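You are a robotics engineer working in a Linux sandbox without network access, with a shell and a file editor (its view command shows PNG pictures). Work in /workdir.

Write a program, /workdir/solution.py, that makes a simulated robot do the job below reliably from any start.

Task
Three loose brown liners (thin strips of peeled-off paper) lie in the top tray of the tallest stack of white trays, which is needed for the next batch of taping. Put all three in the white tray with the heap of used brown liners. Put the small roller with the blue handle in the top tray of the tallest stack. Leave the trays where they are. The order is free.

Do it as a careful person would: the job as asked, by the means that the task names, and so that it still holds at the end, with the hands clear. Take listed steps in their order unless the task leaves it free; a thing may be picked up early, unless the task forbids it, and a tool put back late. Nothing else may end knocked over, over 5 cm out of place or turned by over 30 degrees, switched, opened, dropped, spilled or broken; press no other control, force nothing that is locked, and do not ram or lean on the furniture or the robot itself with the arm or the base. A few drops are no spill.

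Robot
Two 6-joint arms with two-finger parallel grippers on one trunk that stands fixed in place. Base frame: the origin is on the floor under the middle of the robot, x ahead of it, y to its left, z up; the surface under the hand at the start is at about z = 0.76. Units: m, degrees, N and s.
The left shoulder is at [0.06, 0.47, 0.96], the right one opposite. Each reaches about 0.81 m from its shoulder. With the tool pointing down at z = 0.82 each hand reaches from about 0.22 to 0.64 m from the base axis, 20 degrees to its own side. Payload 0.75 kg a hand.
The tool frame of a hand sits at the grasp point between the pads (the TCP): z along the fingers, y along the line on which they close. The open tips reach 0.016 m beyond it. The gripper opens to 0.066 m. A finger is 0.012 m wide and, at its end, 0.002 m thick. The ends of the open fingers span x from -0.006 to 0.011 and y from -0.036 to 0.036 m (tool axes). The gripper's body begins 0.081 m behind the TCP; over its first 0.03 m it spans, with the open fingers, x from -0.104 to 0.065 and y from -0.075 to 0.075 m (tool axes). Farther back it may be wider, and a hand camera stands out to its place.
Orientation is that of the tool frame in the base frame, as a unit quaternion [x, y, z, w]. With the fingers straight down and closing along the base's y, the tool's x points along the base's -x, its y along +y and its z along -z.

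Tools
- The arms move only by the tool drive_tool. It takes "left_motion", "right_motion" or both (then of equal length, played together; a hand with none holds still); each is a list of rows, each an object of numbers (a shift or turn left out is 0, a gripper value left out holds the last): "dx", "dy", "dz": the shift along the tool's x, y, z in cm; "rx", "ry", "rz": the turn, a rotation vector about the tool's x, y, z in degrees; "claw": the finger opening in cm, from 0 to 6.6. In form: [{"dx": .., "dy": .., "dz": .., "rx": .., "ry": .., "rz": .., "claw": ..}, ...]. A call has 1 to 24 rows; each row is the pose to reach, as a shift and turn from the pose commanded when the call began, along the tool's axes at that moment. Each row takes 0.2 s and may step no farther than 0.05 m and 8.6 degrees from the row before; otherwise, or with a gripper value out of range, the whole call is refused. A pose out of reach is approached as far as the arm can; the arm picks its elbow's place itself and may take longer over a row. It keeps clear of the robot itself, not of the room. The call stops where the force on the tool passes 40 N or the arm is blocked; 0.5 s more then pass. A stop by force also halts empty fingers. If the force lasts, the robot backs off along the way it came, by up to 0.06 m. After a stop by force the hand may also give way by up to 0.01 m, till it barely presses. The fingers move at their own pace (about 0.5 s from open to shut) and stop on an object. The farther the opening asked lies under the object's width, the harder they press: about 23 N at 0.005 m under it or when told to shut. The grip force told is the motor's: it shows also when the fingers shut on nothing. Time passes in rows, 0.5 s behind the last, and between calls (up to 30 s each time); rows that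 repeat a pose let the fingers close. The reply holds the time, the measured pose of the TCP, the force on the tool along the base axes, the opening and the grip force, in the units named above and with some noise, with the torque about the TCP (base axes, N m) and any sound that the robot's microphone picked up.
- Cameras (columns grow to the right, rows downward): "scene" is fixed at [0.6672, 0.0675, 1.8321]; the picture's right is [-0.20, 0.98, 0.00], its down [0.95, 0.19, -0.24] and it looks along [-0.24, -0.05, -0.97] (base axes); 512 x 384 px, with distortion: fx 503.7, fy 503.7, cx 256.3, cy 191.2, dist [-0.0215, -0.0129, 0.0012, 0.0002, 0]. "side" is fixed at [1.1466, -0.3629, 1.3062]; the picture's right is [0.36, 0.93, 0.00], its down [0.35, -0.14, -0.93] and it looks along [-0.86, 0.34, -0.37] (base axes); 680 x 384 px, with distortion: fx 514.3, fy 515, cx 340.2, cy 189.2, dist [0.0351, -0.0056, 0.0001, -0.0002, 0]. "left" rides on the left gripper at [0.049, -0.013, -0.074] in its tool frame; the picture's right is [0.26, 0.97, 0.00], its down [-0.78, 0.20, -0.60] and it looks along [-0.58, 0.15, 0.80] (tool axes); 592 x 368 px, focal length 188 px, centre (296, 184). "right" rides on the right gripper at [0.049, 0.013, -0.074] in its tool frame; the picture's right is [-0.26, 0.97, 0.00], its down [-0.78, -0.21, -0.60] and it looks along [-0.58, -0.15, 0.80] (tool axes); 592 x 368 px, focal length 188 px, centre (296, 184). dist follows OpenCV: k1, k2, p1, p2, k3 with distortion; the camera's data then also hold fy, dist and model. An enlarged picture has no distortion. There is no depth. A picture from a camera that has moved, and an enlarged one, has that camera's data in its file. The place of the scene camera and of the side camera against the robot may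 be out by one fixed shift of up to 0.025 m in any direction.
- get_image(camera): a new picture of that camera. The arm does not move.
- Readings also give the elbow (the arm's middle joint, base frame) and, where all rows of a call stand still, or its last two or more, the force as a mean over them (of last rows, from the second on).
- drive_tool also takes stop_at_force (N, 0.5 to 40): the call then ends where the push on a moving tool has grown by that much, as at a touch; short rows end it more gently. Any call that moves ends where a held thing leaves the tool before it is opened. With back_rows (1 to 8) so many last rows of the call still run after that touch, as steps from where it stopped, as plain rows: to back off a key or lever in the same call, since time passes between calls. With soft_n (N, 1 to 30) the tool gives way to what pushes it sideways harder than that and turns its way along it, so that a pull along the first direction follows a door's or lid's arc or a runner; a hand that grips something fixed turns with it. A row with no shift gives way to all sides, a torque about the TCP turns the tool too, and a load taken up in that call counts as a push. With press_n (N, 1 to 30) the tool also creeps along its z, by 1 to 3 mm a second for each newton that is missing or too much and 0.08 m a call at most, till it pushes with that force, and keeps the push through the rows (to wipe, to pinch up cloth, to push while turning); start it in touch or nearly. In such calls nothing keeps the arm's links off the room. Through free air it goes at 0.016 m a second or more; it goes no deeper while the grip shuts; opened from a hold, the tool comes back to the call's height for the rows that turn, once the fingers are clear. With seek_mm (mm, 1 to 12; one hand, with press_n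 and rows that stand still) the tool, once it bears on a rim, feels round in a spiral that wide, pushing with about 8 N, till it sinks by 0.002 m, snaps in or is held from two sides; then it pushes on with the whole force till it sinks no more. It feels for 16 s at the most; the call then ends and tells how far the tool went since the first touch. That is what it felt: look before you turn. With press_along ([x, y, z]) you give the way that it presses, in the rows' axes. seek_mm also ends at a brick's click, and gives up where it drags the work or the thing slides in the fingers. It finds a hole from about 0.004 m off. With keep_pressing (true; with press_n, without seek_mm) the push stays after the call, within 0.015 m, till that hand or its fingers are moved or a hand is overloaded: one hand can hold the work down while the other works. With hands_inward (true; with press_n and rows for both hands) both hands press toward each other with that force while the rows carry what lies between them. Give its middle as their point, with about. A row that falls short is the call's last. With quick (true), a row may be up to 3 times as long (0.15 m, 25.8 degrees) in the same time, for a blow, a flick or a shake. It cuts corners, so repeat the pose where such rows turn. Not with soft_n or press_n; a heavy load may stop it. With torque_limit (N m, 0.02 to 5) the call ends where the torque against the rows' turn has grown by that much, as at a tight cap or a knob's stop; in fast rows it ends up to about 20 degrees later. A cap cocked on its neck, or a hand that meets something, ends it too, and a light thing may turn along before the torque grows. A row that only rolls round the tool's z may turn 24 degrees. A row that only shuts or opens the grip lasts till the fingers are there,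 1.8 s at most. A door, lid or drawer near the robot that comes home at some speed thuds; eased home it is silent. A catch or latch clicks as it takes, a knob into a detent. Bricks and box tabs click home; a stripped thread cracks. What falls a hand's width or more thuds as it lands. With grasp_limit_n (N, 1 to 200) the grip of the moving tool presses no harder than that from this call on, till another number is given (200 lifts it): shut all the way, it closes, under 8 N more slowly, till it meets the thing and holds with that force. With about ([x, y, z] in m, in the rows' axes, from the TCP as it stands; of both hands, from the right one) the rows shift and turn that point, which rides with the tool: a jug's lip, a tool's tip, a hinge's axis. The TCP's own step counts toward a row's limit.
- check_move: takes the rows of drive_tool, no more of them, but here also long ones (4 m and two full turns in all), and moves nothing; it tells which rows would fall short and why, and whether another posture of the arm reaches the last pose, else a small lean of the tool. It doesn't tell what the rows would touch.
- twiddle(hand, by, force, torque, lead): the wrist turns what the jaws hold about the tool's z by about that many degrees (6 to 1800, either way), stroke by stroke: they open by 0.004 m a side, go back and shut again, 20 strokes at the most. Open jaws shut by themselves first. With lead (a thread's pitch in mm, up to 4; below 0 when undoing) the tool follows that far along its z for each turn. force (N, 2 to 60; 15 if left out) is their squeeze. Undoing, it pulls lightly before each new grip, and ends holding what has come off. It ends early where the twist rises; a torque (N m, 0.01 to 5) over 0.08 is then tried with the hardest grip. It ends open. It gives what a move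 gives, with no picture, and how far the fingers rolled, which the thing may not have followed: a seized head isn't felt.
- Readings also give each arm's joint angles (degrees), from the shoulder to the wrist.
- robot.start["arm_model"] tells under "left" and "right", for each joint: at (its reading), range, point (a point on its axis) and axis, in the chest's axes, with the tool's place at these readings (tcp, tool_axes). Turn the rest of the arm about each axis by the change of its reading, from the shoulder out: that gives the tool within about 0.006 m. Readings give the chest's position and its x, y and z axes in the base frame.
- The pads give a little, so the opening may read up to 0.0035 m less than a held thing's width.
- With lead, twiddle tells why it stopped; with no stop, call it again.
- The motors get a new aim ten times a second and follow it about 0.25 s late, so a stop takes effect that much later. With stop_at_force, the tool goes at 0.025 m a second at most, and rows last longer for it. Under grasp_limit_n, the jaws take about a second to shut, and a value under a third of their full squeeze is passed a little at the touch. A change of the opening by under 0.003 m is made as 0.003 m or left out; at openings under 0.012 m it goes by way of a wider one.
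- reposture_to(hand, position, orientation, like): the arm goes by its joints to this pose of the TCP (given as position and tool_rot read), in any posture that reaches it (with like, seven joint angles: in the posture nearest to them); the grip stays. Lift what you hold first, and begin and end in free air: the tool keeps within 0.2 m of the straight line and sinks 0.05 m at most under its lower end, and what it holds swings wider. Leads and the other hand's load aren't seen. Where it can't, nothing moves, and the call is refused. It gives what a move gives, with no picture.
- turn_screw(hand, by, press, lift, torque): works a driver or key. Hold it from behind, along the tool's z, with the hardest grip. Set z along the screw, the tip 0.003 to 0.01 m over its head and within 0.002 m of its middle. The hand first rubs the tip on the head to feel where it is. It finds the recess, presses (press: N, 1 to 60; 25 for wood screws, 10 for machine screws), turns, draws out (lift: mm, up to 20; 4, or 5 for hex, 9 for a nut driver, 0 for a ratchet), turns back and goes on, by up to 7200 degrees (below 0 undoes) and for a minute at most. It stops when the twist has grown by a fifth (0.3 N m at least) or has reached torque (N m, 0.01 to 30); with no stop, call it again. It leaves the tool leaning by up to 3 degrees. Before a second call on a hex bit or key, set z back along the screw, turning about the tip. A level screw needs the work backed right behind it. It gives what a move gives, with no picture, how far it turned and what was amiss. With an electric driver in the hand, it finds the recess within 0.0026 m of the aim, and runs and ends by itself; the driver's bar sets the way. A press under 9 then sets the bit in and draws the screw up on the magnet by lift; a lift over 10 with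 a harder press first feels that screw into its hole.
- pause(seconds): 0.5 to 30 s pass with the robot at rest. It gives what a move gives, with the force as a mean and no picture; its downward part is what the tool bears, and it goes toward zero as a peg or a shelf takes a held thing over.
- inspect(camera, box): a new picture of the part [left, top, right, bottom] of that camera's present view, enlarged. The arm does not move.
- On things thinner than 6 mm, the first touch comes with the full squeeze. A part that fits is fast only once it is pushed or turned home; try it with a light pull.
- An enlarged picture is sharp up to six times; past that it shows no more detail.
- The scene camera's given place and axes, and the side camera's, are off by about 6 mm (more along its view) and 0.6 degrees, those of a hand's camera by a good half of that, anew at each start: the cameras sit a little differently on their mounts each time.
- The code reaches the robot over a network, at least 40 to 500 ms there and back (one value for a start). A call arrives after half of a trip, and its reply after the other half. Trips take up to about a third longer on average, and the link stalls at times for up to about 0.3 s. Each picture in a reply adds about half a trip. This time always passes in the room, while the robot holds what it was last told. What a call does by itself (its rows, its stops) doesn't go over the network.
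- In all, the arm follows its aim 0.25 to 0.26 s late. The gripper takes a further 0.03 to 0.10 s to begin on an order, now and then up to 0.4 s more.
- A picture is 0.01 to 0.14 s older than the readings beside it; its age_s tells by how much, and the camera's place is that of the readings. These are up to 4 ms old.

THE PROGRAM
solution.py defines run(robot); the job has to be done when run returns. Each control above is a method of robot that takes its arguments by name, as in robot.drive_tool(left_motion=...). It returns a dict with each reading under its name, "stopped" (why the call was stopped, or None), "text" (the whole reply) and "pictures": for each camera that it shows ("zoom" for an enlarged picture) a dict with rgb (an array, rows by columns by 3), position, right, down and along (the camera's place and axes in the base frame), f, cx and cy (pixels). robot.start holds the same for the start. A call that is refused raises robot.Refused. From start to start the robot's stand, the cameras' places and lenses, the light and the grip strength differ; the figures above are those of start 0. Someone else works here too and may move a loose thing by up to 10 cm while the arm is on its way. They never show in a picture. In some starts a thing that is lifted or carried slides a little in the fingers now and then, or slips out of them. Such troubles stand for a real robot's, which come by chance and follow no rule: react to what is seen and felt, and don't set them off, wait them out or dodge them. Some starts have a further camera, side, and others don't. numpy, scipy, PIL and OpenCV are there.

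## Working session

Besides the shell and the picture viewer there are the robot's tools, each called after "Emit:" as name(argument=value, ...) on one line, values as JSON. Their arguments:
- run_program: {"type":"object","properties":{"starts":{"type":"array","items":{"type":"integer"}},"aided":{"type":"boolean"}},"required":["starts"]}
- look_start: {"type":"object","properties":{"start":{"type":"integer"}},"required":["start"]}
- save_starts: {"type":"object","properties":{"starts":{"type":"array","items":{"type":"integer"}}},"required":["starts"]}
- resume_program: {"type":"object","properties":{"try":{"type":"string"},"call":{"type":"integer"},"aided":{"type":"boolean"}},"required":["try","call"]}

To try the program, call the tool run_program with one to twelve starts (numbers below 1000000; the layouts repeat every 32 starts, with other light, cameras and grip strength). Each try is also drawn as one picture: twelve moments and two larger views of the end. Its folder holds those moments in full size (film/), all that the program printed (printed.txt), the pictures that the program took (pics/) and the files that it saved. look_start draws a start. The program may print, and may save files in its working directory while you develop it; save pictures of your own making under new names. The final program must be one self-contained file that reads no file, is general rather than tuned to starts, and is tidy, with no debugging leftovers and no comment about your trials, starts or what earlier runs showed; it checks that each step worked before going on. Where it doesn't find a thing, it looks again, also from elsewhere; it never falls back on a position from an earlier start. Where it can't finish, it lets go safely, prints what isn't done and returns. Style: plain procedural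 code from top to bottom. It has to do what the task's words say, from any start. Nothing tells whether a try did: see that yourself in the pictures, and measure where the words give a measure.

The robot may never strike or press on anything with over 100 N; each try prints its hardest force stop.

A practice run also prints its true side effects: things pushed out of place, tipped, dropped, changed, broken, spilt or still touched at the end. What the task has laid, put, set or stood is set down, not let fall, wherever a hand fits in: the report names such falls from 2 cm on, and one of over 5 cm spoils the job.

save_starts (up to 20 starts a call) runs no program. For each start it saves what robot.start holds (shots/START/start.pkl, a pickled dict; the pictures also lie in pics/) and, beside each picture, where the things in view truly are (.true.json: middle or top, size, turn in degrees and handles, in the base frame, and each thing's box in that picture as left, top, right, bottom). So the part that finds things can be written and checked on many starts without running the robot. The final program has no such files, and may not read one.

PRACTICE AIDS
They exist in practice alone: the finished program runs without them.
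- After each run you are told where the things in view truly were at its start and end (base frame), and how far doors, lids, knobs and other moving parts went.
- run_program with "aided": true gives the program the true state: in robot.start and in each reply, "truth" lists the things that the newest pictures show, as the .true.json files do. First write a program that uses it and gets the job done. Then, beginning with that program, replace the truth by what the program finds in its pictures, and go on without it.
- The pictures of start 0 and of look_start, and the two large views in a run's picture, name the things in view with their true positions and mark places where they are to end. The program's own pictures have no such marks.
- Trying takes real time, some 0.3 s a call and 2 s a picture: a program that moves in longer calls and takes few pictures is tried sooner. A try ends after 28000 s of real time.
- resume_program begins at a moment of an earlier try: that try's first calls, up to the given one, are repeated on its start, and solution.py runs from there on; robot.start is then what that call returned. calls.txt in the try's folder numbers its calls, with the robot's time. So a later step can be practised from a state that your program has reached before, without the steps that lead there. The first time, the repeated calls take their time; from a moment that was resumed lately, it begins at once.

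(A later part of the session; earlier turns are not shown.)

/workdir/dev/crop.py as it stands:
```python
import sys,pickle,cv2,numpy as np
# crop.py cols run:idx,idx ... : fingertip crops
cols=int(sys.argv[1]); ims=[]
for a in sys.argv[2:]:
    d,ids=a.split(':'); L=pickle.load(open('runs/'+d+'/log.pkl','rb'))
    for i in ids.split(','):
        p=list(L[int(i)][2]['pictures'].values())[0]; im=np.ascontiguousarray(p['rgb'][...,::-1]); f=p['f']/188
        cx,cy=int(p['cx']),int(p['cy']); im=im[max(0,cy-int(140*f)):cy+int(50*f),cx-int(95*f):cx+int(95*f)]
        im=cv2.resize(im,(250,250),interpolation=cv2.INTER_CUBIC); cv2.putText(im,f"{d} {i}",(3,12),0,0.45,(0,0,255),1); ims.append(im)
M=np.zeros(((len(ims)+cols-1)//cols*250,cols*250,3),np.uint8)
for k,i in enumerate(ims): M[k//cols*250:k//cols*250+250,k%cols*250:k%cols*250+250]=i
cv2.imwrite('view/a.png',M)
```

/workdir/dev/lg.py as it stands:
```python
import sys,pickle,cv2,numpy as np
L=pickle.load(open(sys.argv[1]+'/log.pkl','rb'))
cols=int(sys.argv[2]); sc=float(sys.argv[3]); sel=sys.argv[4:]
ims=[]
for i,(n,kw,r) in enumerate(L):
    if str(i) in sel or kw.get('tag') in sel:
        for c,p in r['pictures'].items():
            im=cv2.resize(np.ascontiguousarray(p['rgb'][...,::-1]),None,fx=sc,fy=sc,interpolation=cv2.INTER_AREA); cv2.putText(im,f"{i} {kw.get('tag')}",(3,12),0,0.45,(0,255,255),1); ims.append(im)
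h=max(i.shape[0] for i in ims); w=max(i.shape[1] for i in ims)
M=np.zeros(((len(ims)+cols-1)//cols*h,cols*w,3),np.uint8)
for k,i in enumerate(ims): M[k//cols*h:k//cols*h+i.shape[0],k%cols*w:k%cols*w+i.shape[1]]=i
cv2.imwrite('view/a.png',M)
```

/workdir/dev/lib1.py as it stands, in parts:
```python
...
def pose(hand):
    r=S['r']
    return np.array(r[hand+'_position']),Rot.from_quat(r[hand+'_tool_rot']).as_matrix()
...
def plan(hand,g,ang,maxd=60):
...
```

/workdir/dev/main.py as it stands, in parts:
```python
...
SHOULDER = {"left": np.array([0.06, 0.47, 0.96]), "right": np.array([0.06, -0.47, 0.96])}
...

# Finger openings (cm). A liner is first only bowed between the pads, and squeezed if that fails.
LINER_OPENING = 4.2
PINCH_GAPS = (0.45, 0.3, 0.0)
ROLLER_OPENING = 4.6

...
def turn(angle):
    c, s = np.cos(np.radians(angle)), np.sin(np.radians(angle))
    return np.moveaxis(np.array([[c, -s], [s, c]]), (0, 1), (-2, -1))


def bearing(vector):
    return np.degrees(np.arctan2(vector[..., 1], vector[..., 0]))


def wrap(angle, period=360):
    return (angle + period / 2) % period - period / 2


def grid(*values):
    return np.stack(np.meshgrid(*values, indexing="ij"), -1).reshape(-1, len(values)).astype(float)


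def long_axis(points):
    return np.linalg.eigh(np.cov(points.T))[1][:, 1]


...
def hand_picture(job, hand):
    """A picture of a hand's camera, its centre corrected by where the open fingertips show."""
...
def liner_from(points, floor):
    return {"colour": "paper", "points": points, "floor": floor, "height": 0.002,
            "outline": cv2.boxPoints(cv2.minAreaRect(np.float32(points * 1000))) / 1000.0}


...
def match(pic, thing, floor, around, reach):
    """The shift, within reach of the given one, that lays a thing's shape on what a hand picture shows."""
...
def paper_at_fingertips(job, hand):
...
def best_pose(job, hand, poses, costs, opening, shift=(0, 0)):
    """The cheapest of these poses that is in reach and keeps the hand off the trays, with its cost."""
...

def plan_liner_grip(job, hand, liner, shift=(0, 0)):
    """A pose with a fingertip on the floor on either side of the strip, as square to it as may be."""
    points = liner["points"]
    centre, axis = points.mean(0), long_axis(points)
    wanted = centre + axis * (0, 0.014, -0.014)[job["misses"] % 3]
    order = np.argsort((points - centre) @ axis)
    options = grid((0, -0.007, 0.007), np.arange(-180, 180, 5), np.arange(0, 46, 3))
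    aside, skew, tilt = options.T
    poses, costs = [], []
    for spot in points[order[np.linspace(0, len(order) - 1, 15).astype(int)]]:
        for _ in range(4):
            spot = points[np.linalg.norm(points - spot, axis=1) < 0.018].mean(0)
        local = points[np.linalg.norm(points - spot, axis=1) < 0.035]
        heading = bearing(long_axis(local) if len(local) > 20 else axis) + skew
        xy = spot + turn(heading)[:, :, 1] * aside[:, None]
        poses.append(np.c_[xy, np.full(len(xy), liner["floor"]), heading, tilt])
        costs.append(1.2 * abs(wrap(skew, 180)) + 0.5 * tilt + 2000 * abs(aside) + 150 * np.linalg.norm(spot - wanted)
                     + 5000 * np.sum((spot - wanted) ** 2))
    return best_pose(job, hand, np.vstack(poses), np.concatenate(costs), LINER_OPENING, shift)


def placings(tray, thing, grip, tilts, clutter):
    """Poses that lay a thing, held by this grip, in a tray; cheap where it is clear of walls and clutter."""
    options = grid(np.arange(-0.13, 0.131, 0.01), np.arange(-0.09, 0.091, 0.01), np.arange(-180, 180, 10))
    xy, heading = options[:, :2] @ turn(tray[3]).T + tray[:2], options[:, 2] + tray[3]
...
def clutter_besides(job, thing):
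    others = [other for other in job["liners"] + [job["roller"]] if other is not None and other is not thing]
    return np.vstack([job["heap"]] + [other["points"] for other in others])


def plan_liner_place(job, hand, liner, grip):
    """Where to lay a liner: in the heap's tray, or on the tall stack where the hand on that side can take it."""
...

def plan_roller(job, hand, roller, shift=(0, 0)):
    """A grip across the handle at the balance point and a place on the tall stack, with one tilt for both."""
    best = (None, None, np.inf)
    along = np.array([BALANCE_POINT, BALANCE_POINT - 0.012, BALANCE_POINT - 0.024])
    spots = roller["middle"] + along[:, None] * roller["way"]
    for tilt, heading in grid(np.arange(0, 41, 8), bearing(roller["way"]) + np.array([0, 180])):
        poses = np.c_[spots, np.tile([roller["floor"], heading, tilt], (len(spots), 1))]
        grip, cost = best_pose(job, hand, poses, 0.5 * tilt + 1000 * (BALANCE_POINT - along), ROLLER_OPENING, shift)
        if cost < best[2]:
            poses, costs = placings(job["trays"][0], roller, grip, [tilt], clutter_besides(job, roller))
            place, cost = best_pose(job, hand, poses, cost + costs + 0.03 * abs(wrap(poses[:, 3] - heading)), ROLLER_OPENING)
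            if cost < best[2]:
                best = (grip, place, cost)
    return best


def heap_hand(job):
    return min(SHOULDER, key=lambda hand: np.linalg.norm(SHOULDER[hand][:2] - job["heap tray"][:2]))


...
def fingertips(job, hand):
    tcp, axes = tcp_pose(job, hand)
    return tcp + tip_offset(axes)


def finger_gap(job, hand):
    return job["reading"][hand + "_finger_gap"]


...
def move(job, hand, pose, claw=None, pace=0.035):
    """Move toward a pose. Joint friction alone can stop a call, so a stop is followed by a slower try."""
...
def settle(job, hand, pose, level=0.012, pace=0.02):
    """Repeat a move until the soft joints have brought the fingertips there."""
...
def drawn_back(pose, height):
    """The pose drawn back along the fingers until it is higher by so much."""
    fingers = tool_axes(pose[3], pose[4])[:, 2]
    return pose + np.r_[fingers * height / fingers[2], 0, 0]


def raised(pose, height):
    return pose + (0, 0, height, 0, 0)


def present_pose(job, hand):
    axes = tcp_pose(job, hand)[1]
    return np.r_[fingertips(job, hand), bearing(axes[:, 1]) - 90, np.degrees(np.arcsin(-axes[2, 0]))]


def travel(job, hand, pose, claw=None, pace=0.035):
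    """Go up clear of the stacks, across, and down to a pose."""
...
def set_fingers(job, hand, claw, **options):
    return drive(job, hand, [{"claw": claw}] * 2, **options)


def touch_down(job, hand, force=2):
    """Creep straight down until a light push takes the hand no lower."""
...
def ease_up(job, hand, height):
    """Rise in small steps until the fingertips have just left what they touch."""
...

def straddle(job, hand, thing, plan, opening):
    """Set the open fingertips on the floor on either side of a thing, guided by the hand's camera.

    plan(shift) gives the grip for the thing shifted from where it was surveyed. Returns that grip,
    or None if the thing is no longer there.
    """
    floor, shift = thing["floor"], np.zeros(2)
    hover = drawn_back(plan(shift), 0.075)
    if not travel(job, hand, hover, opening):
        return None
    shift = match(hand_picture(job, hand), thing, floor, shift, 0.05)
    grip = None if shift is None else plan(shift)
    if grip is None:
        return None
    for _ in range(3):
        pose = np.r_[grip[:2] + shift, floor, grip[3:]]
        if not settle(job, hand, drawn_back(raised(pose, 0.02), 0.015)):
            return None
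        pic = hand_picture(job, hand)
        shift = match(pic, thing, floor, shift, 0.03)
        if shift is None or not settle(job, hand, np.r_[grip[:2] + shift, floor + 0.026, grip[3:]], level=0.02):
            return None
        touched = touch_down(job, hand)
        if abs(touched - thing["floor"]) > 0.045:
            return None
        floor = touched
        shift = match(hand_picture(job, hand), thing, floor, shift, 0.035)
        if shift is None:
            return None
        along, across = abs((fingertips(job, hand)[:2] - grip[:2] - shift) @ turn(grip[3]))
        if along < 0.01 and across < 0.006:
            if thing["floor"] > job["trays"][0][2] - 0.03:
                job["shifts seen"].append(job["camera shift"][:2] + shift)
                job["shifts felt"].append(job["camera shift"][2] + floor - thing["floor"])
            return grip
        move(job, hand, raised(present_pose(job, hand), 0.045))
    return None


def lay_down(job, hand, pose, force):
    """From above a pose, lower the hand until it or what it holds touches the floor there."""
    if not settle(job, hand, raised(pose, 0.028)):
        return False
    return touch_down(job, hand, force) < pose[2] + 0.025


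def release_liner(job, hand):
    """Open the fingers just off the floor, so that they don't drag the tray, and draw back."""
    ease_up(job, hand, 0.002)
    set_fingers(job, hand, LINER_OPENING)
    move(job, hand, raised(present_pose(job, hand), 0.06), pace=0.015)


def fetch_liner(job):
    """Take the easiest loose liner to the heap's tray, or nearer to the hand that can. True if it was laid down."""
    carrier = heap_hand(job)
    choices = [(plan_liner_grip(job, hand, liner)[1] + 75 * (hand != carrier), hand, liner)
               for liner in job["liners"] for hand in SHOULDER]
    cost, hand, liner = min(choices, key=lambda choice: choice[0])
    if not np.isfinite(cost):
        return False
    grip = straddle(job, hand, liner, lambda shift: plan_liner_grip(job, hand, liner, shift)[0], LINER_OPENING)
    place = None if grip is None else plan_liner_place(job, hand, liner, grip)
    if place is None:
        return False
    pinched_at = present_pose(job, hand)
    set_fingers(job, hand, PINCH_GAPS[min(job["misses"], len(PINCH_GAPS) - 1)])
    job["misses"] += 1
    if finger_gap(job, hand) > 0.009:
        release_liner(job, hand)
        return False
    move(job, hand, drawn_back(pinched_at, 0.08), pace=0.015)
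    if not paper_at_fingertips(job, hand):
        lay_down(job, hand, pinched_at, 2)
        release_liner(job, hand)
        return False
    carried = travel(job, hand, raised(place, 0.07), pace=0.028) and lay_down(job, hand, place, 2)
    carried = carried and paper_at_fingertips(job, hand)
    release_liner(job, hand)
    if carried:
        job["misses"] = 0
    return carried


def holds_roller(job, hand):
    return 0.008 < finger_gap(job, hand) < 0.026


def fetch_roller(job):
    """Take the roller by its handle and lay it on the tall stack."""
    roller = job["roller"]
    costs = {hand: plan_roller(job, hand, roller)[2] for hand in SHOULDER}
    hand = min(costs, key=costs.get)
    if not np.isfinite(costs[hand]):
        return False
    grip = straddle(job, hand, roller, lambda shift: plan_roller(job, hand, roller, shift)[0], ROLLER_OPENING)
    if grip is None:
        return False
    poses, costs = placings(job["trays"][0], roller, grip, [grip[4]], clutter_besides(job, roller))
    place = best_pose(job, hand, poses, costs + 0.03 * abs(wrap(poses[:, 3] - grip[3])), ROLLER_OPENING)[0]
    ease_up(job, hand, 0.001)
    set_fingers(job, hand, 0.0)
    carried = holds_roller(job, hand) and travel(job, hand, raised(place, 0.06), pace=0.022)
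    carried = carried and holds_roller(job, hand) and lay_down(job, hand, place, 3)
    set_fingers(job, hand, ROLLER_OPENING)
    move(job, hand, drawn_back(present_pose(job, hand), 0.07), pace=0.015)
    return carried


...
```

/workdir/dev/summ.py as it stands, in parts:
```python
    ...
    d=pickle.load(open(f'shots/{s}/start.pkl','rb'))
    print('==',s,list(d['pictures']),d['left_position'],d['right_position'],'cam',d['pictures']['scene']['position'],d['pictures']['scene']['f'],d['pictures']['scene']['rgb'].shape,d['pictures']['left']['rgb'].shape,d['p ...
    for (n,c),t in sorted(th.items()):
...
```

```bash
cd /workdir && python - <<'E'
import pickle
L=pickle.load(open('runs/009_start0/log.pkl','rb'))
for i in (165,166,167): r=L[i][2]; print(i,r['t'],len(L[i][1]['right_motion']),r['right_position'],r['right_finger_gap'],r['right_grasp_force'])
s=open('dev/main.py').read()
def rep(a,b):
    global s
    assert s.count(a)==1,(s.count(a),a); s=s.replace(a,b)
def func(name,new):
    global s
    i=s.index('def '+name+'('); j=s.index('\n\n\n',i) if '\n\n\n' in s[i:] else len(s)
    s=s[:i]+new.strip('\n')+s[j:]
rep('''# Finger openings (cm). A liner is first only bowed between the pads, and squeezed if that fails.
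LINER_OPENING = 4.2
PINCH_GAPS = (0.45, 0.3, 0.0)
''','''# Finger openings (cm). A liner is pinched lightly, by a gap about as wide as the doubled paper.
LINER_OPENING = 4.2
LINER_PINCH = 0.2
''')
rep('"floor": floor, "height": 0.002,','"floor": floor, "height": 0.0,')
func('plan_liner_grip','''
def plan_liner_grip(job, hand, liner, shift=(0, 0)):
    """A pose with a fingertip on the floor on either side of the strip, as square to it as may be.

    The more the hand leans, the worse its camera judges distance, so the farther it keeps from the near end.
    """
    points = liner["points"]
    centre, axis = points.mean(0), long_axis(points)
    wanted = centre + axis * (0, 0.014, -0.014)[job["misses"] % 3]
    order = np.argsort((points - centre) @ axis)
    aside, skew, tilt = grid((0, -0.007, 0.007), np.arange(-180, 180, 5), np.arange(0, 55, 3)).T
    poses, costs = [], []
    for spot in points[order[np.linspace(0, len(order) - 1, 15).astype(int)]]:
        for _ in range(4):
            spot = points[np.linalg.norm(points - spot, axis=1) < 0.018].mean(0)
        local = points[np.linalg.norm(points - spot, axis=1) < 0.035]
        heading = bearing(long_axis(local) if len(local) > 20 else axis) + skew
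        xy = spot + turn(heading)[:, :, 1] * aside[:, None]
        behind = ((spot - liner["outline"]) @ turn(heading)[:, :, 0].T).max(0)
        poses.append(np.c_[xy, np.full(len(xy), liner["floor"]), heading, tilt])
        costs.append(1.2 * abs(wrap(skew, 180)) + 0.5 * tilt + 1.5 * np.maximum(tilt - 36, 0) + 2000 * abs(aside)
                     + 300 * np.linalg.norm(spot - wanted) + 3000 * np.maximum(0.018 + 0.0003 * tilt - behind, 0))
    return best_pose(job, hand, np.vstack(poses), np.concatenate(costs), LINER_OPENING, shift)
''')
func('straddle','''
def straddle(job, hand, thing, plan, opening):
    """Set the open fingertips on the floor on either side of a thing, guided by the hand's camera.

    plan(shift) gives the grip for the thing shifted from where it was surveyed. Returns that grip,
    or None if the thing is no longer there.
    """
    floor, shift = thing["floor"], np.zeros(2)
    if not travel(job, hand, drawn_back(raised(plan(shift), 0.03), 0.045), opening):
        return None
    shift = match(hand_picture(job, hand), thing, floor, shift, 0.05)
    for slack in (0.007, 0.011, 0.015):
        grip = None if shift is None else plan(shift)
        if grip is None or not settle(job, hand, drawn_back(np.r_[grip[:2] + shift, floor + 0.02, grip[3:]], 0.015)):
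            return None
        shift = match(hand_picture(job, hand), thing, floor, shift, 0.03)
        if shift is None or not settle(job, hand, np.r_[grip[:2] + shift, floor + 0.026, grip[3:]], level=0.02):
            return None
        floor = touch_down(job, hand)
        shift = match(hand_picture(job, hand), thing, floor, shift, 0.035)
        if shift is None or abs(floor - thing["floor"]) > 0.045:
            return None
        along, across = abs((fingertips(job, hand)[:2] - grip[:2] - shift) @ turn(grip[3]))
        if along < slack and across < 0.006:
            if thing["floor"] > job["trays"][0][2] - 0.03 and np.linalg.norm(shift) < 0.035:
                job["shifts seen"].append(job["camera shift"][:2] + shift)
                job["shifts felt"].append(job["camera shift"][2] + floor - thing["floor"])
            return grip
        move(job, hand, raised(present_pose(job, hand), 0.045))
    return None
''')
rep('''def release_liner(job, hand):
    """Open the fingers just off the floor, so that they don't drag the tray, and draw back."""
    ease_up(job, hand, 0.002)
    set_fingers(job, hand, LINER_OPENING)
''','''def release(job, hand, opening):
    """Open the fingers just off the floor, so that they don't drag the tray, and rise."""
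    ease_up(job, hand, 0.002)
    set_fingers(job, hand, opening)
''')
func('lay_down','''
def lay_down(job, hand, pose, force):
    """Lower the hand onto a pose, or where it is if it can't get there, until it or what it holds touches."""
    arrived = settle(job, hand, raised(pose, 0.028))
    return touch_down(job, hand, force) < pose[2] + 0.025 and arrived


def carry(job, hand, pose, force):
    """Take what the hand holds over the stacks and set it down at a pose. True if the hand got there."""
    if travel(job, hand, raised(pose, 0.065), pace=0.025):
        return lay_down(job, hand, pose, force)
    touch_down(job, hand, force)
    return False
''')
func('fetch_liner','''
def fetch_liner(job):
    """Take the easiest loose liner to the heap's tray, or nearer to the hand that can. True if it was laid down."""
    relay_cost = max(70 - 20 * job["misses"], 10)
    choices = [(plan_liner_grip(job, hand, liner)[1] + relay_cost * (hand != heap_hand(job)), hand, liner)
               for liner in job["liners"] for hand in SHOULDER]
    cost, hand, liner = min(choices, key=lambda choice: choice[0])
    if not np.isfinite(cost):
        return False
    grip = straddle(job, hand, liner, lambda shift: plan_liner_grip(job, hand, liner, shift)[0], LINER_OPENING)
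    place = None if grip is None else plan_liner_place(job, hand, liner, grip)
    if place is None:
        return False
    pinched_at = present_pose(job, hand)
    set_fingers(job, hand, LINER_PINCH)
    carried = finger_gap(job, hand) < 0.009
    if carried:
        # Rising a little to one side keeps a liner that stayed behind out of line with the fingertips.
        across = turn(pinched_at[3])[:, 1]
        across *= 0.035 * np.sign(across @ (job["trays"][0][:2] - pinched_at[:2]))
        move(job, hand, drawn_back(pinched_at, 0.075) + np.r_[across, 0, 0, 0], pace=0.015)
        if paper_at_fingertips(job, hand):
            carried = carry(job, hand, place, 2) and paper_at_fingertips(job, hand)
        else:
            carried = False
            lay_down(job, hand, pinched_at, 2)
    release(job, hand, LINER_OPENING)
    return carried
''')
rep('''    poses, costs = placings(job["trays"][0], roller, grip, [grip[4]], clutter_besides(job, roller))
    place = best_pose(job, hand, poses, costs + 0.03 * abs(wrap(poses[:, 3] - grip[3])), ROLLER_OPENING)[0]
    ease_up(job, hand, 0.001)
    set_fingers(job, hand, 0.0)
    carried = holds_roller(job, hand) and travel(job, hand, raised(place, 0.06), pace=0.022)
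    carried = carried and holds_roller(job, hand) and lay_down(job, hand, place, 3)
''','''    set_fingers(job, hand, 0.0)
    carried = holds_roller(job, hand) and carry(job, hand, place, 4) and holds_roller(job, hand)
''')
rep('''ROLLER_OPENING)
    if grip is None:
        return False
''','''ROLLER_OPENING)
    place = None if grip is None else plan_roller_place(job, hand, roller, grip)[0]
    if place is None:
        return False
''')
rep('''            poses, costs = placings(job["trays"][0], roller, grip, [tilt], clutter_besides(job, roller))
            place, cost = best_pose(job, hand, poses, cost + costs + 0.03 * abs(wrap(poses[:, 3] - heading)), ROLLER_OPENING)
            if cost < best[2]:
                best = (grip, place, cost)
''','''            cost += plan_roller_place(job, hand, roller, grip)[1]
            best = min(best, (grip, cost), key=lambda choice: choice[1])
''')
rep("    best = (None, None, np.inf)","    best = (None, np.inf)")
rep("        if cost < best[2]:","        if cost < best[1]:")
rep('''def plan_roller(job, hand, roller, shift=(0, 0)):
    """A grip across the handle at the balance point and a place on the tall stack, with one tilt for both."""''','''def plan_roller_place(job, hand, roller, grip):
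    """A place on the tall stack with the tilt of the grip, so that the roller comes down level."""
    poses, costs = placings(job["trays"][0], roller, grip, [grip[4]], clutter_besides(job, roller))
    return best_pose(job, hand, poses, costs + 0.03 * abs(wrap(poses[:, 3] - grip[3])), ROLLER_OPENING)


def plan_roller_grip(job, hand, roller, shift=(0, 0)):
    """A grip across the handle near the balance point with which the tall stack can be reached too."""''')
rep("plan_roller(job, hand, roller)[2]","plan_roller_grip(job, hand, roller)[1]")
rep("plan_roller(job, hand, roller, shift)[0]","plan_roller_grip(job, hand, roller, shift)[0]")
rep('''            fetch_liner(job)
''','''            job["misses"] = 0 if fetch_liner(job) else job["misses"] + 1
''')
open('dev/main.py','w').write(s)
E
cat dev/main.py dev/wrap.py > solution.py; python -m pyflakes dev/main.py 2>&1 | head; python -c "import solution"
```

```text
165 258.3 2 [0.3711, -0.3229, 0.8219] 0.0154 22.9
166 260.9 10 [0.3715, -0.3238, 1.0189] 0.0154 22.5
167 263.8 16 [0.3806, -0.1734, 1.0308] 0.0 15.9
python3.13: No module named pyflakes
```

Emit:
run_program(starts=[5,6,9,15,10])

```text
start 5: the program ran to its end; ended at 241 s after 149 calls; force stops 0; side effects: none; picture: runs/010_start5/film.png
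truly, at the start (base frame, m): used liner middle [0.457, 0.001, 0.92], its own corners [[0.475, 0.023, 0.922], [0.428, -0.002, 0.92], [0.439, -0.021, 0.92], [0.485, 0.004, 0.922]], 100% lying open; liner tray middle [0.563, 0.271, 0.768], turned -97.0 degrees; used liner middle [0.614, -0.025, 0.921], its own corners [[0.574, 0.007, 0.919], [0.636, -0.07, 0.926], [0.653, -0.057, 0.926], [0.591, 0.02, 0.919]], 100% lying open; used liner middle [0.447, -0.088, 0.921], its own corners [[0.447, -0.054, 0.92], [0.427, -0.115, 0.924], [0.448, -0.122, 0.924], [0.467, -0.061, 0.92]], 100% lying open; tape roller middle [0.431, -0.333, 0.811], turned -96.0 degrees; work tray middle [0.534, -0.05, 0.925], turned -98.0 degrees; piece of clear film middle [0.403, 0.145, 0.767], its own corners [[0.384, 0.127, 0.763], [0.417, 0.129, 0.761], [0.422, 0.157, 0.76], [0.407, 0.145, 0.761]], 56% lying open; battery tray middle [0.533, -0.05, 0.912], turned -98.0 degrees; battery tray middle [0.534, -0.05, 0.899], turned -98.0 degrees; battery tray middle [0.534, -0.05, 0.886], turned -98.0 degrees; battery tray middle [0.535, -0.05, 0.873], turned -98.0 degrees; battery tray middle [0.534, -0.05, 0.86], turned -98.0 degrees; battery tray middle [0.533, -0.05, 0.847], turned -98.0 degrees; battery tray middle [0.534, -0.05, 0.834], turned -98.0 degrees; battery tray middle [0.535, -0.05, 0.821], turned -98.0 degrees; battery tray middle [0.534, -0.05, 0.808], turned -98.0 degrees
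truly, at the end (base frame, m): used liner middle [0.479, 0.344, 0.772], its own corners [[0.494, 0.336, 0.783], [0.476, 0.365, 0.776], [0.468, 0.364, 0.774], [0.474, 0.33, 0.784]], 46% lying open; liner tray middle [0.563, 0.271, 0.768], turned -97.0 degrees; used liner middle [0.484, 0.263, 0.767], its own corners [[0.498, 0.309, 0.764], [0.459, 0.219, 0.764], [0.48, 0.212, 0.764], [0.5, 0.309, 0.765]], 83% lying open; used liner middle [0.461, 0.283, 0.768], its own corners [[0.444, 0.308, 0.771], [0.454, 0.257, 0.764], [0.475, 0.254, 0.764], [0.454, 0.309, 0.763]], 63% lying open; tape roller middle [0.44, -0.03, 0.929], turned -100.0 degrees; work tray middle [0.538, -0.052, 0.925], turned -98.0 degrees; swollen battery pack middle [0.484, -0.591, 0.765], turned -4.0 degrees; side tray middle [0.321, 0.838, 0.698], turned -10.0 degrees; laid tape strip middle [0.539, -0.555, 0.766], turned -4.0 degrees
truly, parts that move: roller wheel turns from 0 (shut) to 360 (open) degrees: -0 at the start, -2.8 to 0.1 on the way, -1.6 at the end; left margin of the part-used tape sheet turns from 0 (shut) to 90 (open) degrees: -0 at the start, -0 to -0 on the way, -0 at the end

start 6: the program ran to its end; ended at 516 s after 316 calls; force stops 0; side effects: none; picture: runs/010_start6/film.png
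truly, at the start (base frame, m): used liner middle [0.397, -0.073, 0.92], its own corners [[0.413, -0.05, 0.922], [0.369, -0.078, 0.92], [0.38, -0.097, 0.92], [0.425, -0.069, 0.922]], 100% lying open; liner tray middle [0.482, 0.204, 0.768], turned -92.0 degrees; used liner middle [0.555, -0.087, 0.921], its own corners [[0.513, -0.058, 0.919], [0.581, -0.13, 0.926], [0.597, -0.115, 0.926], [0.529, -0.043, 0.919]], 100% lying open; used liner middle [0.394, -0.163, 0.921], its own corners [[0.391, -0.129, 0.92], [0.376, -0.191, 0.924], [0.397, -0.196, 0.924], [0.412, -0.134, 0.92]], 100% lying open; tape roller middle [0.397, -0.409, 0.811], turned -92.0 degrees; work tray middle [0.477, -0.118, 0.925], turned -93.0 degrees; battery tray middle [0.476, -0.118, 0.912], turned -93.0 degrees; battery tray middle [0.477, -0.118, 0.899], turned -94.0 degrees; battery tray middle [0.478, -0.118, 0.886], turned -94.0 degrees; battery tray middle [0.479, -0.118, 0.873], turned -94.0 degrees; battery tray middle [0.478, -0.118, 0.86], turned -94.0 degrees; battery tray middle [0.477, -0.118, 0.847], turned -94.0 degrees; battery tray middle [0.478, -0.118, 0.834], turned -94.0 degrees; battery tray middle [0.479, -0.118, 0.821], turned -94.0 degrees; battery tray middle [0.478, -0.118, 0.808], turned -94.0 degrees; battery tray middle [0.477, -0.118, 0.795], turned -93.0 degrees
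truly, at the end (base frame, m): used liner middle [0.435, 0.257, 0.765], its own corners [[0.429, 0.283, 0.768], [0.434, 0.23, 0.768], [0.433, 0.23, 0.763], [0.428, 0.283, 0.763]], 62% lying open; liner tray middle [0.482, 0.204, 0.768], turned -92.0 degrees; used liner middle [0.41, 0.234, 0.775], its own corners [[0.4, 0.262, 0.784], [0.39, 0.22, 0.788], [0.409, 0.222, 0.798], [0.406, 0.26, 0.787]], 45% lying open; used liner middle [0.376, 0.178, 0.771], its own corners [[0.36, 0.168, 0.763], [0.386, 0.172, 0.774], [0.398, 0.175, 0.776], [0.363, 0.169, 0.783]], 39% lying open; tape roller middle [0.37, -0.11, 0.928], turned -95.0 degrees; work tray middle [0.468, -0.119, 0.925], turned -93.0 degrees; laid tape strip middle [0.445, 0.831, 0.86], turned -93.0 degrees; plain battery pack middle [0.409, 0.885, 0.857], turned -93.0 degrees; backing paper middle [0.414, 0.921, 0.862], its own corners [[0.461, 1.093, 0.815], [0.271, 0.801, 0.834], [0.363, 0.735, 0.869], [0.564, 1.03, 0.834]], 98% lying open; swollen battery pack middle [0.471, -0.661, 0.765], turned 0.0 degrees; side tray middle [0.196, 0.75, 0.698], turned -5.0 degrees; left tray middle [0.516, 0.866, 0.859], turned -93.0 degrees; large tray middle [0.533, 0.572, 0.795], turned -89.0 degrees; battery tray middle [0.516, 0.866, 0.846], turned -94.0 degrees; battery tray middle [0.515, 0.866, 0.833], turned -94.0 degrees; large battery tray middle [0.532, 0.573, 0.781], turned -89.0 degrees
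truly, parts that move: roller wheel turns from 0 (shut) to 360 (open) degrees: -0 at the start, -1.8 to -0 on the way, -1.8 at the end; left margin of the part-used tape sheet turns from 0 (shut) to 90 (open) degrees: -0 at the start, -0 to -0 on the way, -0 at the end

start 9: the program ran to its end; ended at 235 s after 142 calls; force stops 0; side effects: none; picture: runs/010_start9/film.png
truly, at the start (base frame, m): used liner middle [0.318, -0.005, 0.92], its own corners [[0.333, 0.019, 0.922], [0.29, -0.011, 0.92], [0.302, -0.029, 0.92], [0.345, 0.001, 0.922]], 100% lying open; liner tray middle [0.39, 0.276, 0.768], turned -90.0 degrees; used liner middle [0.477, -0.012, 0.921], its own corners [[0.433, 0.015, 0.919], [0.504, -0.054, 0.926], [0.52, -0.038, 0.926], [0.449, 0.03, 0.919]], 100% lying open; used liner middle [0.319, -0.095, 0.921], its own corners [[0.314, -0.062, 0.92], [0.302, -0.124, 0.924], [0.324, -0.128, 0.924], [0.336, -0.066, 0.92]], 100% lying open; tape roller middle [0.333, -0.34, 0.811], turned -89.0 degrees; work tray middle [0.4, -0.046, 0.925], turned -91.0 degrees; battery tray middle [0.399, -0.047, 0.912], turned -91.0 degrees; battery tray middle [0.4, -0.046, 0.899], turned -91.0 degrees; battery tray middle [0.401, -0.046, 0.886], turned -91.0 degrees; battery tray middle [0.401, -0.046, 0.873], turned -91.0 degrees; battery tray middle [0.401, -0.046, 0.86], turned -91.0 degrees; battery tray middle [0.4, -0.046, 0.847], turned -91.0 degrees; battery tray middle [0.401, -0.046, 0.834], turned -91.0 degrees; battery tray middle [0.402, -0.046, 0.821], turned -91.0 degrees; battery tray middle [0.401, -0.046, 0.808], turned -91.0 degrees; battery tray middle [0.4, -0.046, 0.795], turned -91.0 degrees
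truly, at the end (base frame, m): used liner middle [0.305, 0.241, 0.77], its own corners [[0.286, 0.247, 0.77], [0.308, 0.231, 0.782], [0.326, 0.232, 0.771], [0.303, 0.256, 0.779]], 38% lying open; liner tray middle [0.39, 0.276, 0.768], turned -90.0 degrees; used liner middle [0.322, 0.296, 0.768], its own corners [[0.312, 0.344, 0.763], [0.31, 0.25, 0.767], [0.33, 0.247, 0.774], [0.332, 0.344, 0.767]], 85% lying open; used liner middle [0.284, 0.301, 0.768], its own corners [[0.28, 0.332, 0.769], [0.27, 0.276, 0.774], [0.289, 0.269, 0.767], [0.29, 0.331, 0.766]], 70% lying open; tape roller middle [0.296, -0.031, 0.929], turned -91.0 degrees; work tray middle [0.395, -0.048, 0.925], turned -91.0 degrees; large tray middle [0.425, 0.646, 0.795], turned -87.0 degrees; large battery tray middle [0.424, 0.646, 0.781], turned -86.0 degrees; swollen battery pack middle [0.417, -0.589, 0.765], turned 3.0 degrees; large battery tray middle [0.423, 0.646, 0.768], turned -87.0 degrees; laid tape strip middle [0.467, -0.547, 0.766], turned 3.0 degrees; lead of pack b one one one middle [0.488, -0.523, 0.762], turned to -0.0 degrees (shut 0.0, open 90.0); finished tray middle [0.424, -0.379, 0.807], turned -86.0 degrees; battery tray middle [0.423, -0.379, 0.794], turned -86.0 degrees; left margin of the part-used tape sheet middle [0.441, -0.378, 0.802], turned to -0.0 degrees (shut 0.0, open 90.0); battery tray middle [0.421, -0.379, 0.781], turned -86.0 degrees
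truly, parts that move: lead of pack b one zero two turns from 0 (shut) to 90 (open) degrees: -0.8 at the start, -0.8 to -0.8 on the way, -0.8 at the end; roller wheel turns from 0 (shut) to 360 (open) degrees: -0 at the start, -5.2 to 1.9 on the way, -5 at the end; left margin of the part-used tape sheet turns from 0 (shut) to 90 (open) degrees: -0 at the start, -0 to -0 on the way, -0 at the end; lead of pack b one one one turns from 0 (shut) to 90 (open) degrees: -0 at the start, -0 to -0 on the way, -0 at the end

start 15: the program ran to its end; ended at 330 s after 224 calls; force stops 0; side effects: none; picture: runs/010_start15/film.png
truly, at the start (base frame, m): used liner middle [0.467, 0.017, 0.92], its own corners [[0.479, 0.042, 0.922], [0.44, 0.008, 0.92], [0.454, -0.009, 0.92], [0.494, 0.026, 0.922]], 100% lying open; liner tray middle [0.511, 0.304, 0.768], turned -84.0 degrees; used liner middle [0.626, 0.026, 0.921], its own corners [[0.58, 0.048, 0.919], [0.657, -0.013, 0.926], [0.671, 0.004, 0.926], [0.593, 0.065, 0.919]], 100% lying open; used liner middle [0.477, -0.072, 0.921], its own corners [[0.469, -0.04, 0.92], [0.463, -0.103, 0.924], [0.485, -0.105, 0.924], [0.491, -0.042, 0.92]], 100% lying open; tape roller middle [0.516, -0.315, 0.811], turned -83.0 degrees; work tray middle [0.553, -0.016, 0.925], turned -85.0 degrees; battery tray middle [0.552, -0.016, 0.912], turned -85.0 degrees; battery tray middle [0.553, -0.015, 0.899], turned -85.0 degrees; battery tray middle [0.553, -0.015, 0.886], turned -85.0 degrees; battery tray middle [0.554, -0.015, 0.873], turned -85.0 degrees; battery tray middle [0.553, -0.016, 0.86], turned -85.0 degrees; battery tray middle [0.553, -0.016, 0.847], turned -85.0 degrees; piece of clear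 film middle [0.383, 0.146, 0.767], its own corners [[0.368, 0.123, 0.763], [0.399, 0.133, 0.761], [0.398, 0.161, 0.76], [0.386, 0.146, 0.761]], 56% lying open; battery tray middle [0.553, -0.016, 0.834], turned -85.0 degrees; battery tray middle [0.554, -0.016, 0.821], turned -85.0 degrees; battery tray middle [0.553, -0.016, 0.808], turned -85.0 degrees
truly, at the end (base frame, m): used liner middle [0.427, 0.359, 0.767], its own corners [[0.454, 0.369, 0.768], [0.402, 0.37, 0.768], [0.401, 0.349, 0.766], [0.45, 0.35, 0.778]], 100% lying open; liner tray middle [0.51, 0.304, 0.768], turned -84.0 degrees; used liner middle [0.42, 0.274, 0.767], its own corners [[0.397, 0.318, 0.766], [0.425, 0.225, 0.766], [0.446, 0.231, 0.764], [0.412, 0.323, 0.767]], 84% lying open; used liner middle [0.443, 0.301, 0.776], its own corners [[0.437, 0.329, 0.781], [0.435, 0.291, 0.763], [0.435, 0.283, 0.783], [0.432, 0.323, 0.788]], 51% lying open; tape roller middle [0.445, -0.031, 0.928], turned -86.0 degrees; work tray middle [0.551, -0.016, 0.925], turned -85.0 degrees; large tray middle [0.508, 0.675, 0.795], turned -81.0 degrees; large battery tray middle [0.507, 0.676, 0.781], turned -81.0 degrees; large battery tray middle [0.506, 0.676, 0.768], turned -81.0 degrees; side tray middle [0.149, 0.803, 0.698], turned 3.0 degrees; left tray middle [0.449, 0.964, 0.859], turned -85.0 degrees; battery tray middle [0.449, 0.964, 0.846], turned -85.0 degrees; battery tray middle [0.448, 0.964, 0.833], turned -85.0 degrees; battery tray middle [0.449, 0.964, 0.82], turned -85.0 degrees; battery tray middle [0.448, 0.964, 0.807], turned -85.0 degrees
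truly, parts that move: lead of pack b one zero two turns from 0 (shut) to 90 (open) degrees: -0.8 at the start, -0.8 to -0.8 on the way, -0.8 at the end; roller wheel turns from 0 (shut) to 360 (open) degrees: -0 at the start, -1 to 2 on the way, -1 at the end; left margin of the part-used tape sheet turns from 0 (shut) to 90 (open) degrees: -0 at the start, -0 to -0 on the way, -0 at the end

start 10: the program ran to its end; ended at 278 s after 150 calls; force stops 0; side effects: none; picture: runs/010_start10/film.png
truly, at the start (base frame, m): used liner middle [0.375, 0.094, 0.92], its own corners [[0.389, 0.118, 0.922], [0.347, 0.087, 0.92], [0.361, 0.069, 0.92], [0.403, 0.101, 0.922]], 100% lying open; liner tray middle [0.438, 0.377, 0.768], turned -88.0 degrees; used liner middle [0.534, 0.092, 0.921], its own corners [[0.49, 0.117, 0.919], [0.563, 0.051, 0.926], [0.578, 0.067, 0.926], [0.505, 0.134, 0.919]], 100% lying open; used liner middle [0.379, 0.004, 0.921], its own corners [[0.374, 0.037, 0.92], [0.364, -0.025, 0.924], [0.385, -0.029, 0.924], [0.395, 0.034, 0.92]], 100% lying open; tape roller middle [0.402, -0.241, 0.811], turned -87.0 degrees; work tray middle [0.459, 0.055, 0.925], turned -89.0 degrees; battery tray middle [0.458, 0.055, 0.912], turned -89.0 degrees; battery tray middle [0.459, 0.056, 0.899], turned -89.0 degrees; battery tray middle [0.459, 0.056, 0.886], turned -89.0 degrees; battery tray middle [0.46, 0.056, 0.873], turned -89.0 degrees; battery tray middle [0.459, 0.056, 0.86], turned -89.0 degrees; battery tray middle [0.459, 0.056, 0.847], turned -89.0 degrees; battery tray middle [0.459, 0.056, 0.834], turned -89.0 degrees; battery tray middle [0.46, 0.055, 0.821], turned -89.0 degrees; battery tray middle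 [0.459, 0.055, 0.808], turned -89.0 degrees; battery tray middle [0.459, 0.055, 0.795], turned -89.0 degrees
truly, at the end (base frame, m): used liner middle [0.359, 0.414, 0.767], its own corners [[0.374, 0.436, 0.773], [0.332, 0.409, 0.763], [0.341, 0.393, 0.764], [0.384, 0.417, 0.774]], 96% lying open; liner tray middle [0.438, 0.377, 0.768], turned -88.0 degrees; used liner middle [0.364, 0.376, 0.77], its own corners [[0.343, 0.42, 0.771], [0.37, 0.327, 0.764], [0.391, 0.336, 0.764], [0.361, 0.424, 0.772]], 81% lying open; used liner middle [0.36, 0.325, 0.77], its own corners [[0.344, 0.349, 0.771], [0.368, 0.31, 0.787], [0.382, 0.316, 0.772], [0.352, 0.351, 0.763]], 51% lying open; tape roller middle [0.358, 0.061, 0.929], turned -90.0 degrees; work tray middle [0.461, 0.055, 0.925], turned -88.0 degrees; large tray middle [0.46, 0.748, 0.795], turned -85.0 degrees; large battery tray middle [0.46, 0.749, 0.781], turned -85.0 degrees; large battery tray middle [0.459, 0.749, 0.768], turned -85.0 degrees; laid tape strip middle [0.353, 0.999, 0.86], turned -89.0 degrees; swollen battery pack middle [0.494, -0.486, 0.765], turned 5.0 degrees; used liner middle [0.463, 0.453, 0.766], its own corners [[0.445, 0.484, 0.766], [0.46, 0.418, 0.769], [0.481, 0.423, 0.767], [0.466, 0.488, 0.763]], 100% lying open; used liner middle [0.477, 0.443, 0.77], its own corners [[0.462, 0.469, 0.767], [0.47, 0.415, 0.777], [0.492, 0.418, 0.776], [0.484, 0.472, 0.765]], 100% lying open; plain battery pack middle [0.313, 1.05, 0.857], turned -89.0 degrees; used liner middle [0.476, 0.429, 0.77], its own corners [[0.456, 0.454, 0.768], [0.475, 0.398, 0.776], [0.496, 0.405, 0.774], [0.477, 0.461, 0.767]], 100% lying open
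truly, parts that move: roller wheel turns from 0 (shut) to 360 (open) degrees: -0 at the start, -0 to 23.6 on the way, 14.7 at the end; left margin of the part-used tape sheet turns from 0 (shut) to 90 (open) degrees: -0 at the start, -0 to -0 on the way, -0 at the end
```

```bash
cd /workdir; cp dev/main.py dev/main_v2.py
cat > dev/sh2.py <<'E'
import sys,re
# one line per attempt
for d in sys.argv[1:]:
    print('==',d, open(d+'/printed.txt').read()[-600:]); cur=''
    for l in open(d+'/out.txt'):
        l=' '.join(l.split()); i=l.split(' ')[0]; name=l.split(' ')[1] if ' ' in l else ''; res=l.split('-> ')[-1]
        nums=lambda t:[float(x) for x in re.findall(r'-?\d+\.?\d*',t)]
        if name in('survey','search_table'):
            cur+=f"{i} {name[:3]} n{l.count('<paper')} "+('' if res.startswith(('True','None')) else 'FAIL ')+('' if '<handle' in l else 'noroller ')
        elif name=='match': cur+='NOMATCH ' if res=='None' else (f"shift{nums(res)} " if max(map(abs,nums(res)))>0.022 else '')
        elif name=='touch_down': cur+=f"td{nums(res)[0]:.3f} "
        elif name=='straddle':
            g=nums(res); cur+=f"{i} {l.split(' ')[3][0]} "+(f"({g[0]:.2f},{g[1]:.2f} h{g[3]:.0f} t{g[4]:.0f}) " if g else 'None ')
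        elif name=='set_fingers' and not re.search(r'\w 4\.\d+\)',l): g=nums(l.split('gap')[1]); cur+=f"gap{g[0]*1000:.1f}/{g[1]:.0f}N "
        elif name=='paper_at_fingertips': cur+=f"{i}{res[0]} "
        elif name=='STOP': cur+=f"STOP@{i}:"+('left ' if 'left the tool' in l else l[20:110]+' ')
        elif name=='SOUND': cur+=l[len(i)+7:]+' '
        elif name.startswith('fetch'): print(cur+'=> '+res[0]); cur=''
    print(cur)
E
python dev/sh2.py runs/010_*
```

```text
== runs/010_start10 
7 sur n3 td0.922 21 l (0.38,0.08 h-323 t0) gap2.0/1N 24T td0.763 33T => T
45 sur n2 td0.922 56 l (0.38,-0.00 h-100 t12) gap1.8/3N 59T td0.763 68T => T
80 sur n1 td0.920 92 l (0.53,0.09 h-42 t18) gap2.0/2N 95T td0.763 105T => T
118 sur n0 td0.803 131 r (0.40,-0.23 h92 t24) gap15.2/34N td0.920 => T
150 sur n0 
== runs/010_start15 
7 sur n3 td0.927 shift[0.025, -0.003] td0.928 shift[0.03, -0.006] 27 l (0.60,0.02 h-38 t45) gap2.4/2N 30T td0.757 39T => T
52 sur n2 td0.927 td0.928 74 l (0.49,-0.09 h-85 t42) gap1.8/2N 77T td0.758 86T => T
99 sur n1 td0.921 110 l (0.47,0.00 h11 t33) gap1.4/0N 113T td0.757 123F => F
138 sur n1 td0.920 td0.921 160 l (0.46,0.01 h-349 t27) gap2.1/0N 163T td0.761 172T => T
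185 sur n0 td0.804 td0.805 207 r (0.51,-0.32 h97 t24) gap15.0/25N td0.919 => T
224 sur n0 
== runs/010_start5 
6 sur n3 td0.920 td0.920 26 l (0.45,0.01 h13 t33) gap2.7/0N 29T td0.764 36T => T
51 sur n2 td0.915 61 l (0.60,-0.01 h-52 t45) gap1.9/1N 64T td0.762 73T => T
86 sur n1 td0.916 96 l (0.45,-0.08 h-89 t39) STOP@97:left gap1.9/2N 99T td0.762 108T => T
121 sur n0 td0.802 132 r (0.43,-0.32 h83 t16) gap15.0/25N td0.920 => T
149 sur n0 
== runs/010_start6 
6 sur n3 td0.919 shift[-0.004, -0.024] 18 l (0.53,-0.06 h-46 t45) gap2.2/0N 21T td0.753 31F => F
43 sur n3 td0.921 54 l (0.51,-0.08 h-44 t45) gap1.4/33N 57T td0.754 68T => T
81 sur n2 td0.922 93 r (0.40,-0.10 h-326 t0) gap2.2/0N 96T td0.921 105T => T
117 sur n1 NOMATCH 121 l None => F
127 sur n1 shift[-0.013, 0.027] td0.915 140 l (0.40,-0.11 h-76 t33) gap2.2/0N 143F td0.913 => F
165 sur n1 td0.922 178 r (0.39,-0.16 h76 t0) gap1.4/33N 181T td0.921 189T => T
200 sur n1 td0.910 td0.911 219 l (0.40,-0.10 h-90 t36) gap2.2/0N 222T td0.753 232T => T
245 sur n1 td0.915 shift[-0.001, -0.029] shift[0.001, -0.023] td0.918 shift[0.002, -0.025] 265 l (0.39,-0.15 h-65 t45) STOP@266:left gap2.9/0N 268T td0.763 276T => T
289 sur n0 td0.802 301 r (0.40,-0.41 h89 t0) gap15.1/33N td0.921 => T
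316 sur n0 
== runs/010_start9 
7 sur n3 td0.920 18 l (0.33,-0.01 h-144 t0) gap2.9/0N 21T td0.763 29T => T
41 sur n2 td0.917 52 l (0.48,-0.01 h-43 t27) gap2.6/2N 55T td0.762 65T => T
77 sur n1 td0.917 89 l (0.32,-0.10 h-102 t27) gap2.6/2N STOP@91:left 93T td0.762 103T => T
114 sur n0 td0.802 126 r (0.34,-0.33 h92 t0) gap15.4/34N td0.920 => T
142 sur n0 
```

```bash
cd /workdir && python dev/crop.py 6 010_start15:110,113,160,163 010_start6:18,21,54,57,121,140,143,265 && cp view/a.png view/b.png; python - <<'E'
import pickle
L=pickle.load(open('/workdir/runs/010_start6/log.pkl','rb'))
print([i for i,(n,k,r) in enumerate(L) if n=='inspect'][:24])
E
python dev/lg.py runs/010_start6 6 0.45 41 115 125 163 198 243; python - <<'E'
import cv2,numpy as np
a,b=cv2.imread('/workdir/view/a.png'),cv2.imread('/workdir/view/b.png'); a=cv2.resize(a,(1500,a.shape[0]*1500//a.shape[1])); cv2.imwrite('/workdir/view/a.png',np.vstack([b,a]))
E
```

```text
[4, 5, 6, 41, 42, 43, 79, 80, 81, 115, 116, 117, 125, 126, 127, 163, 164, 165, 198, 199, 200, 243, 244, 245]
```

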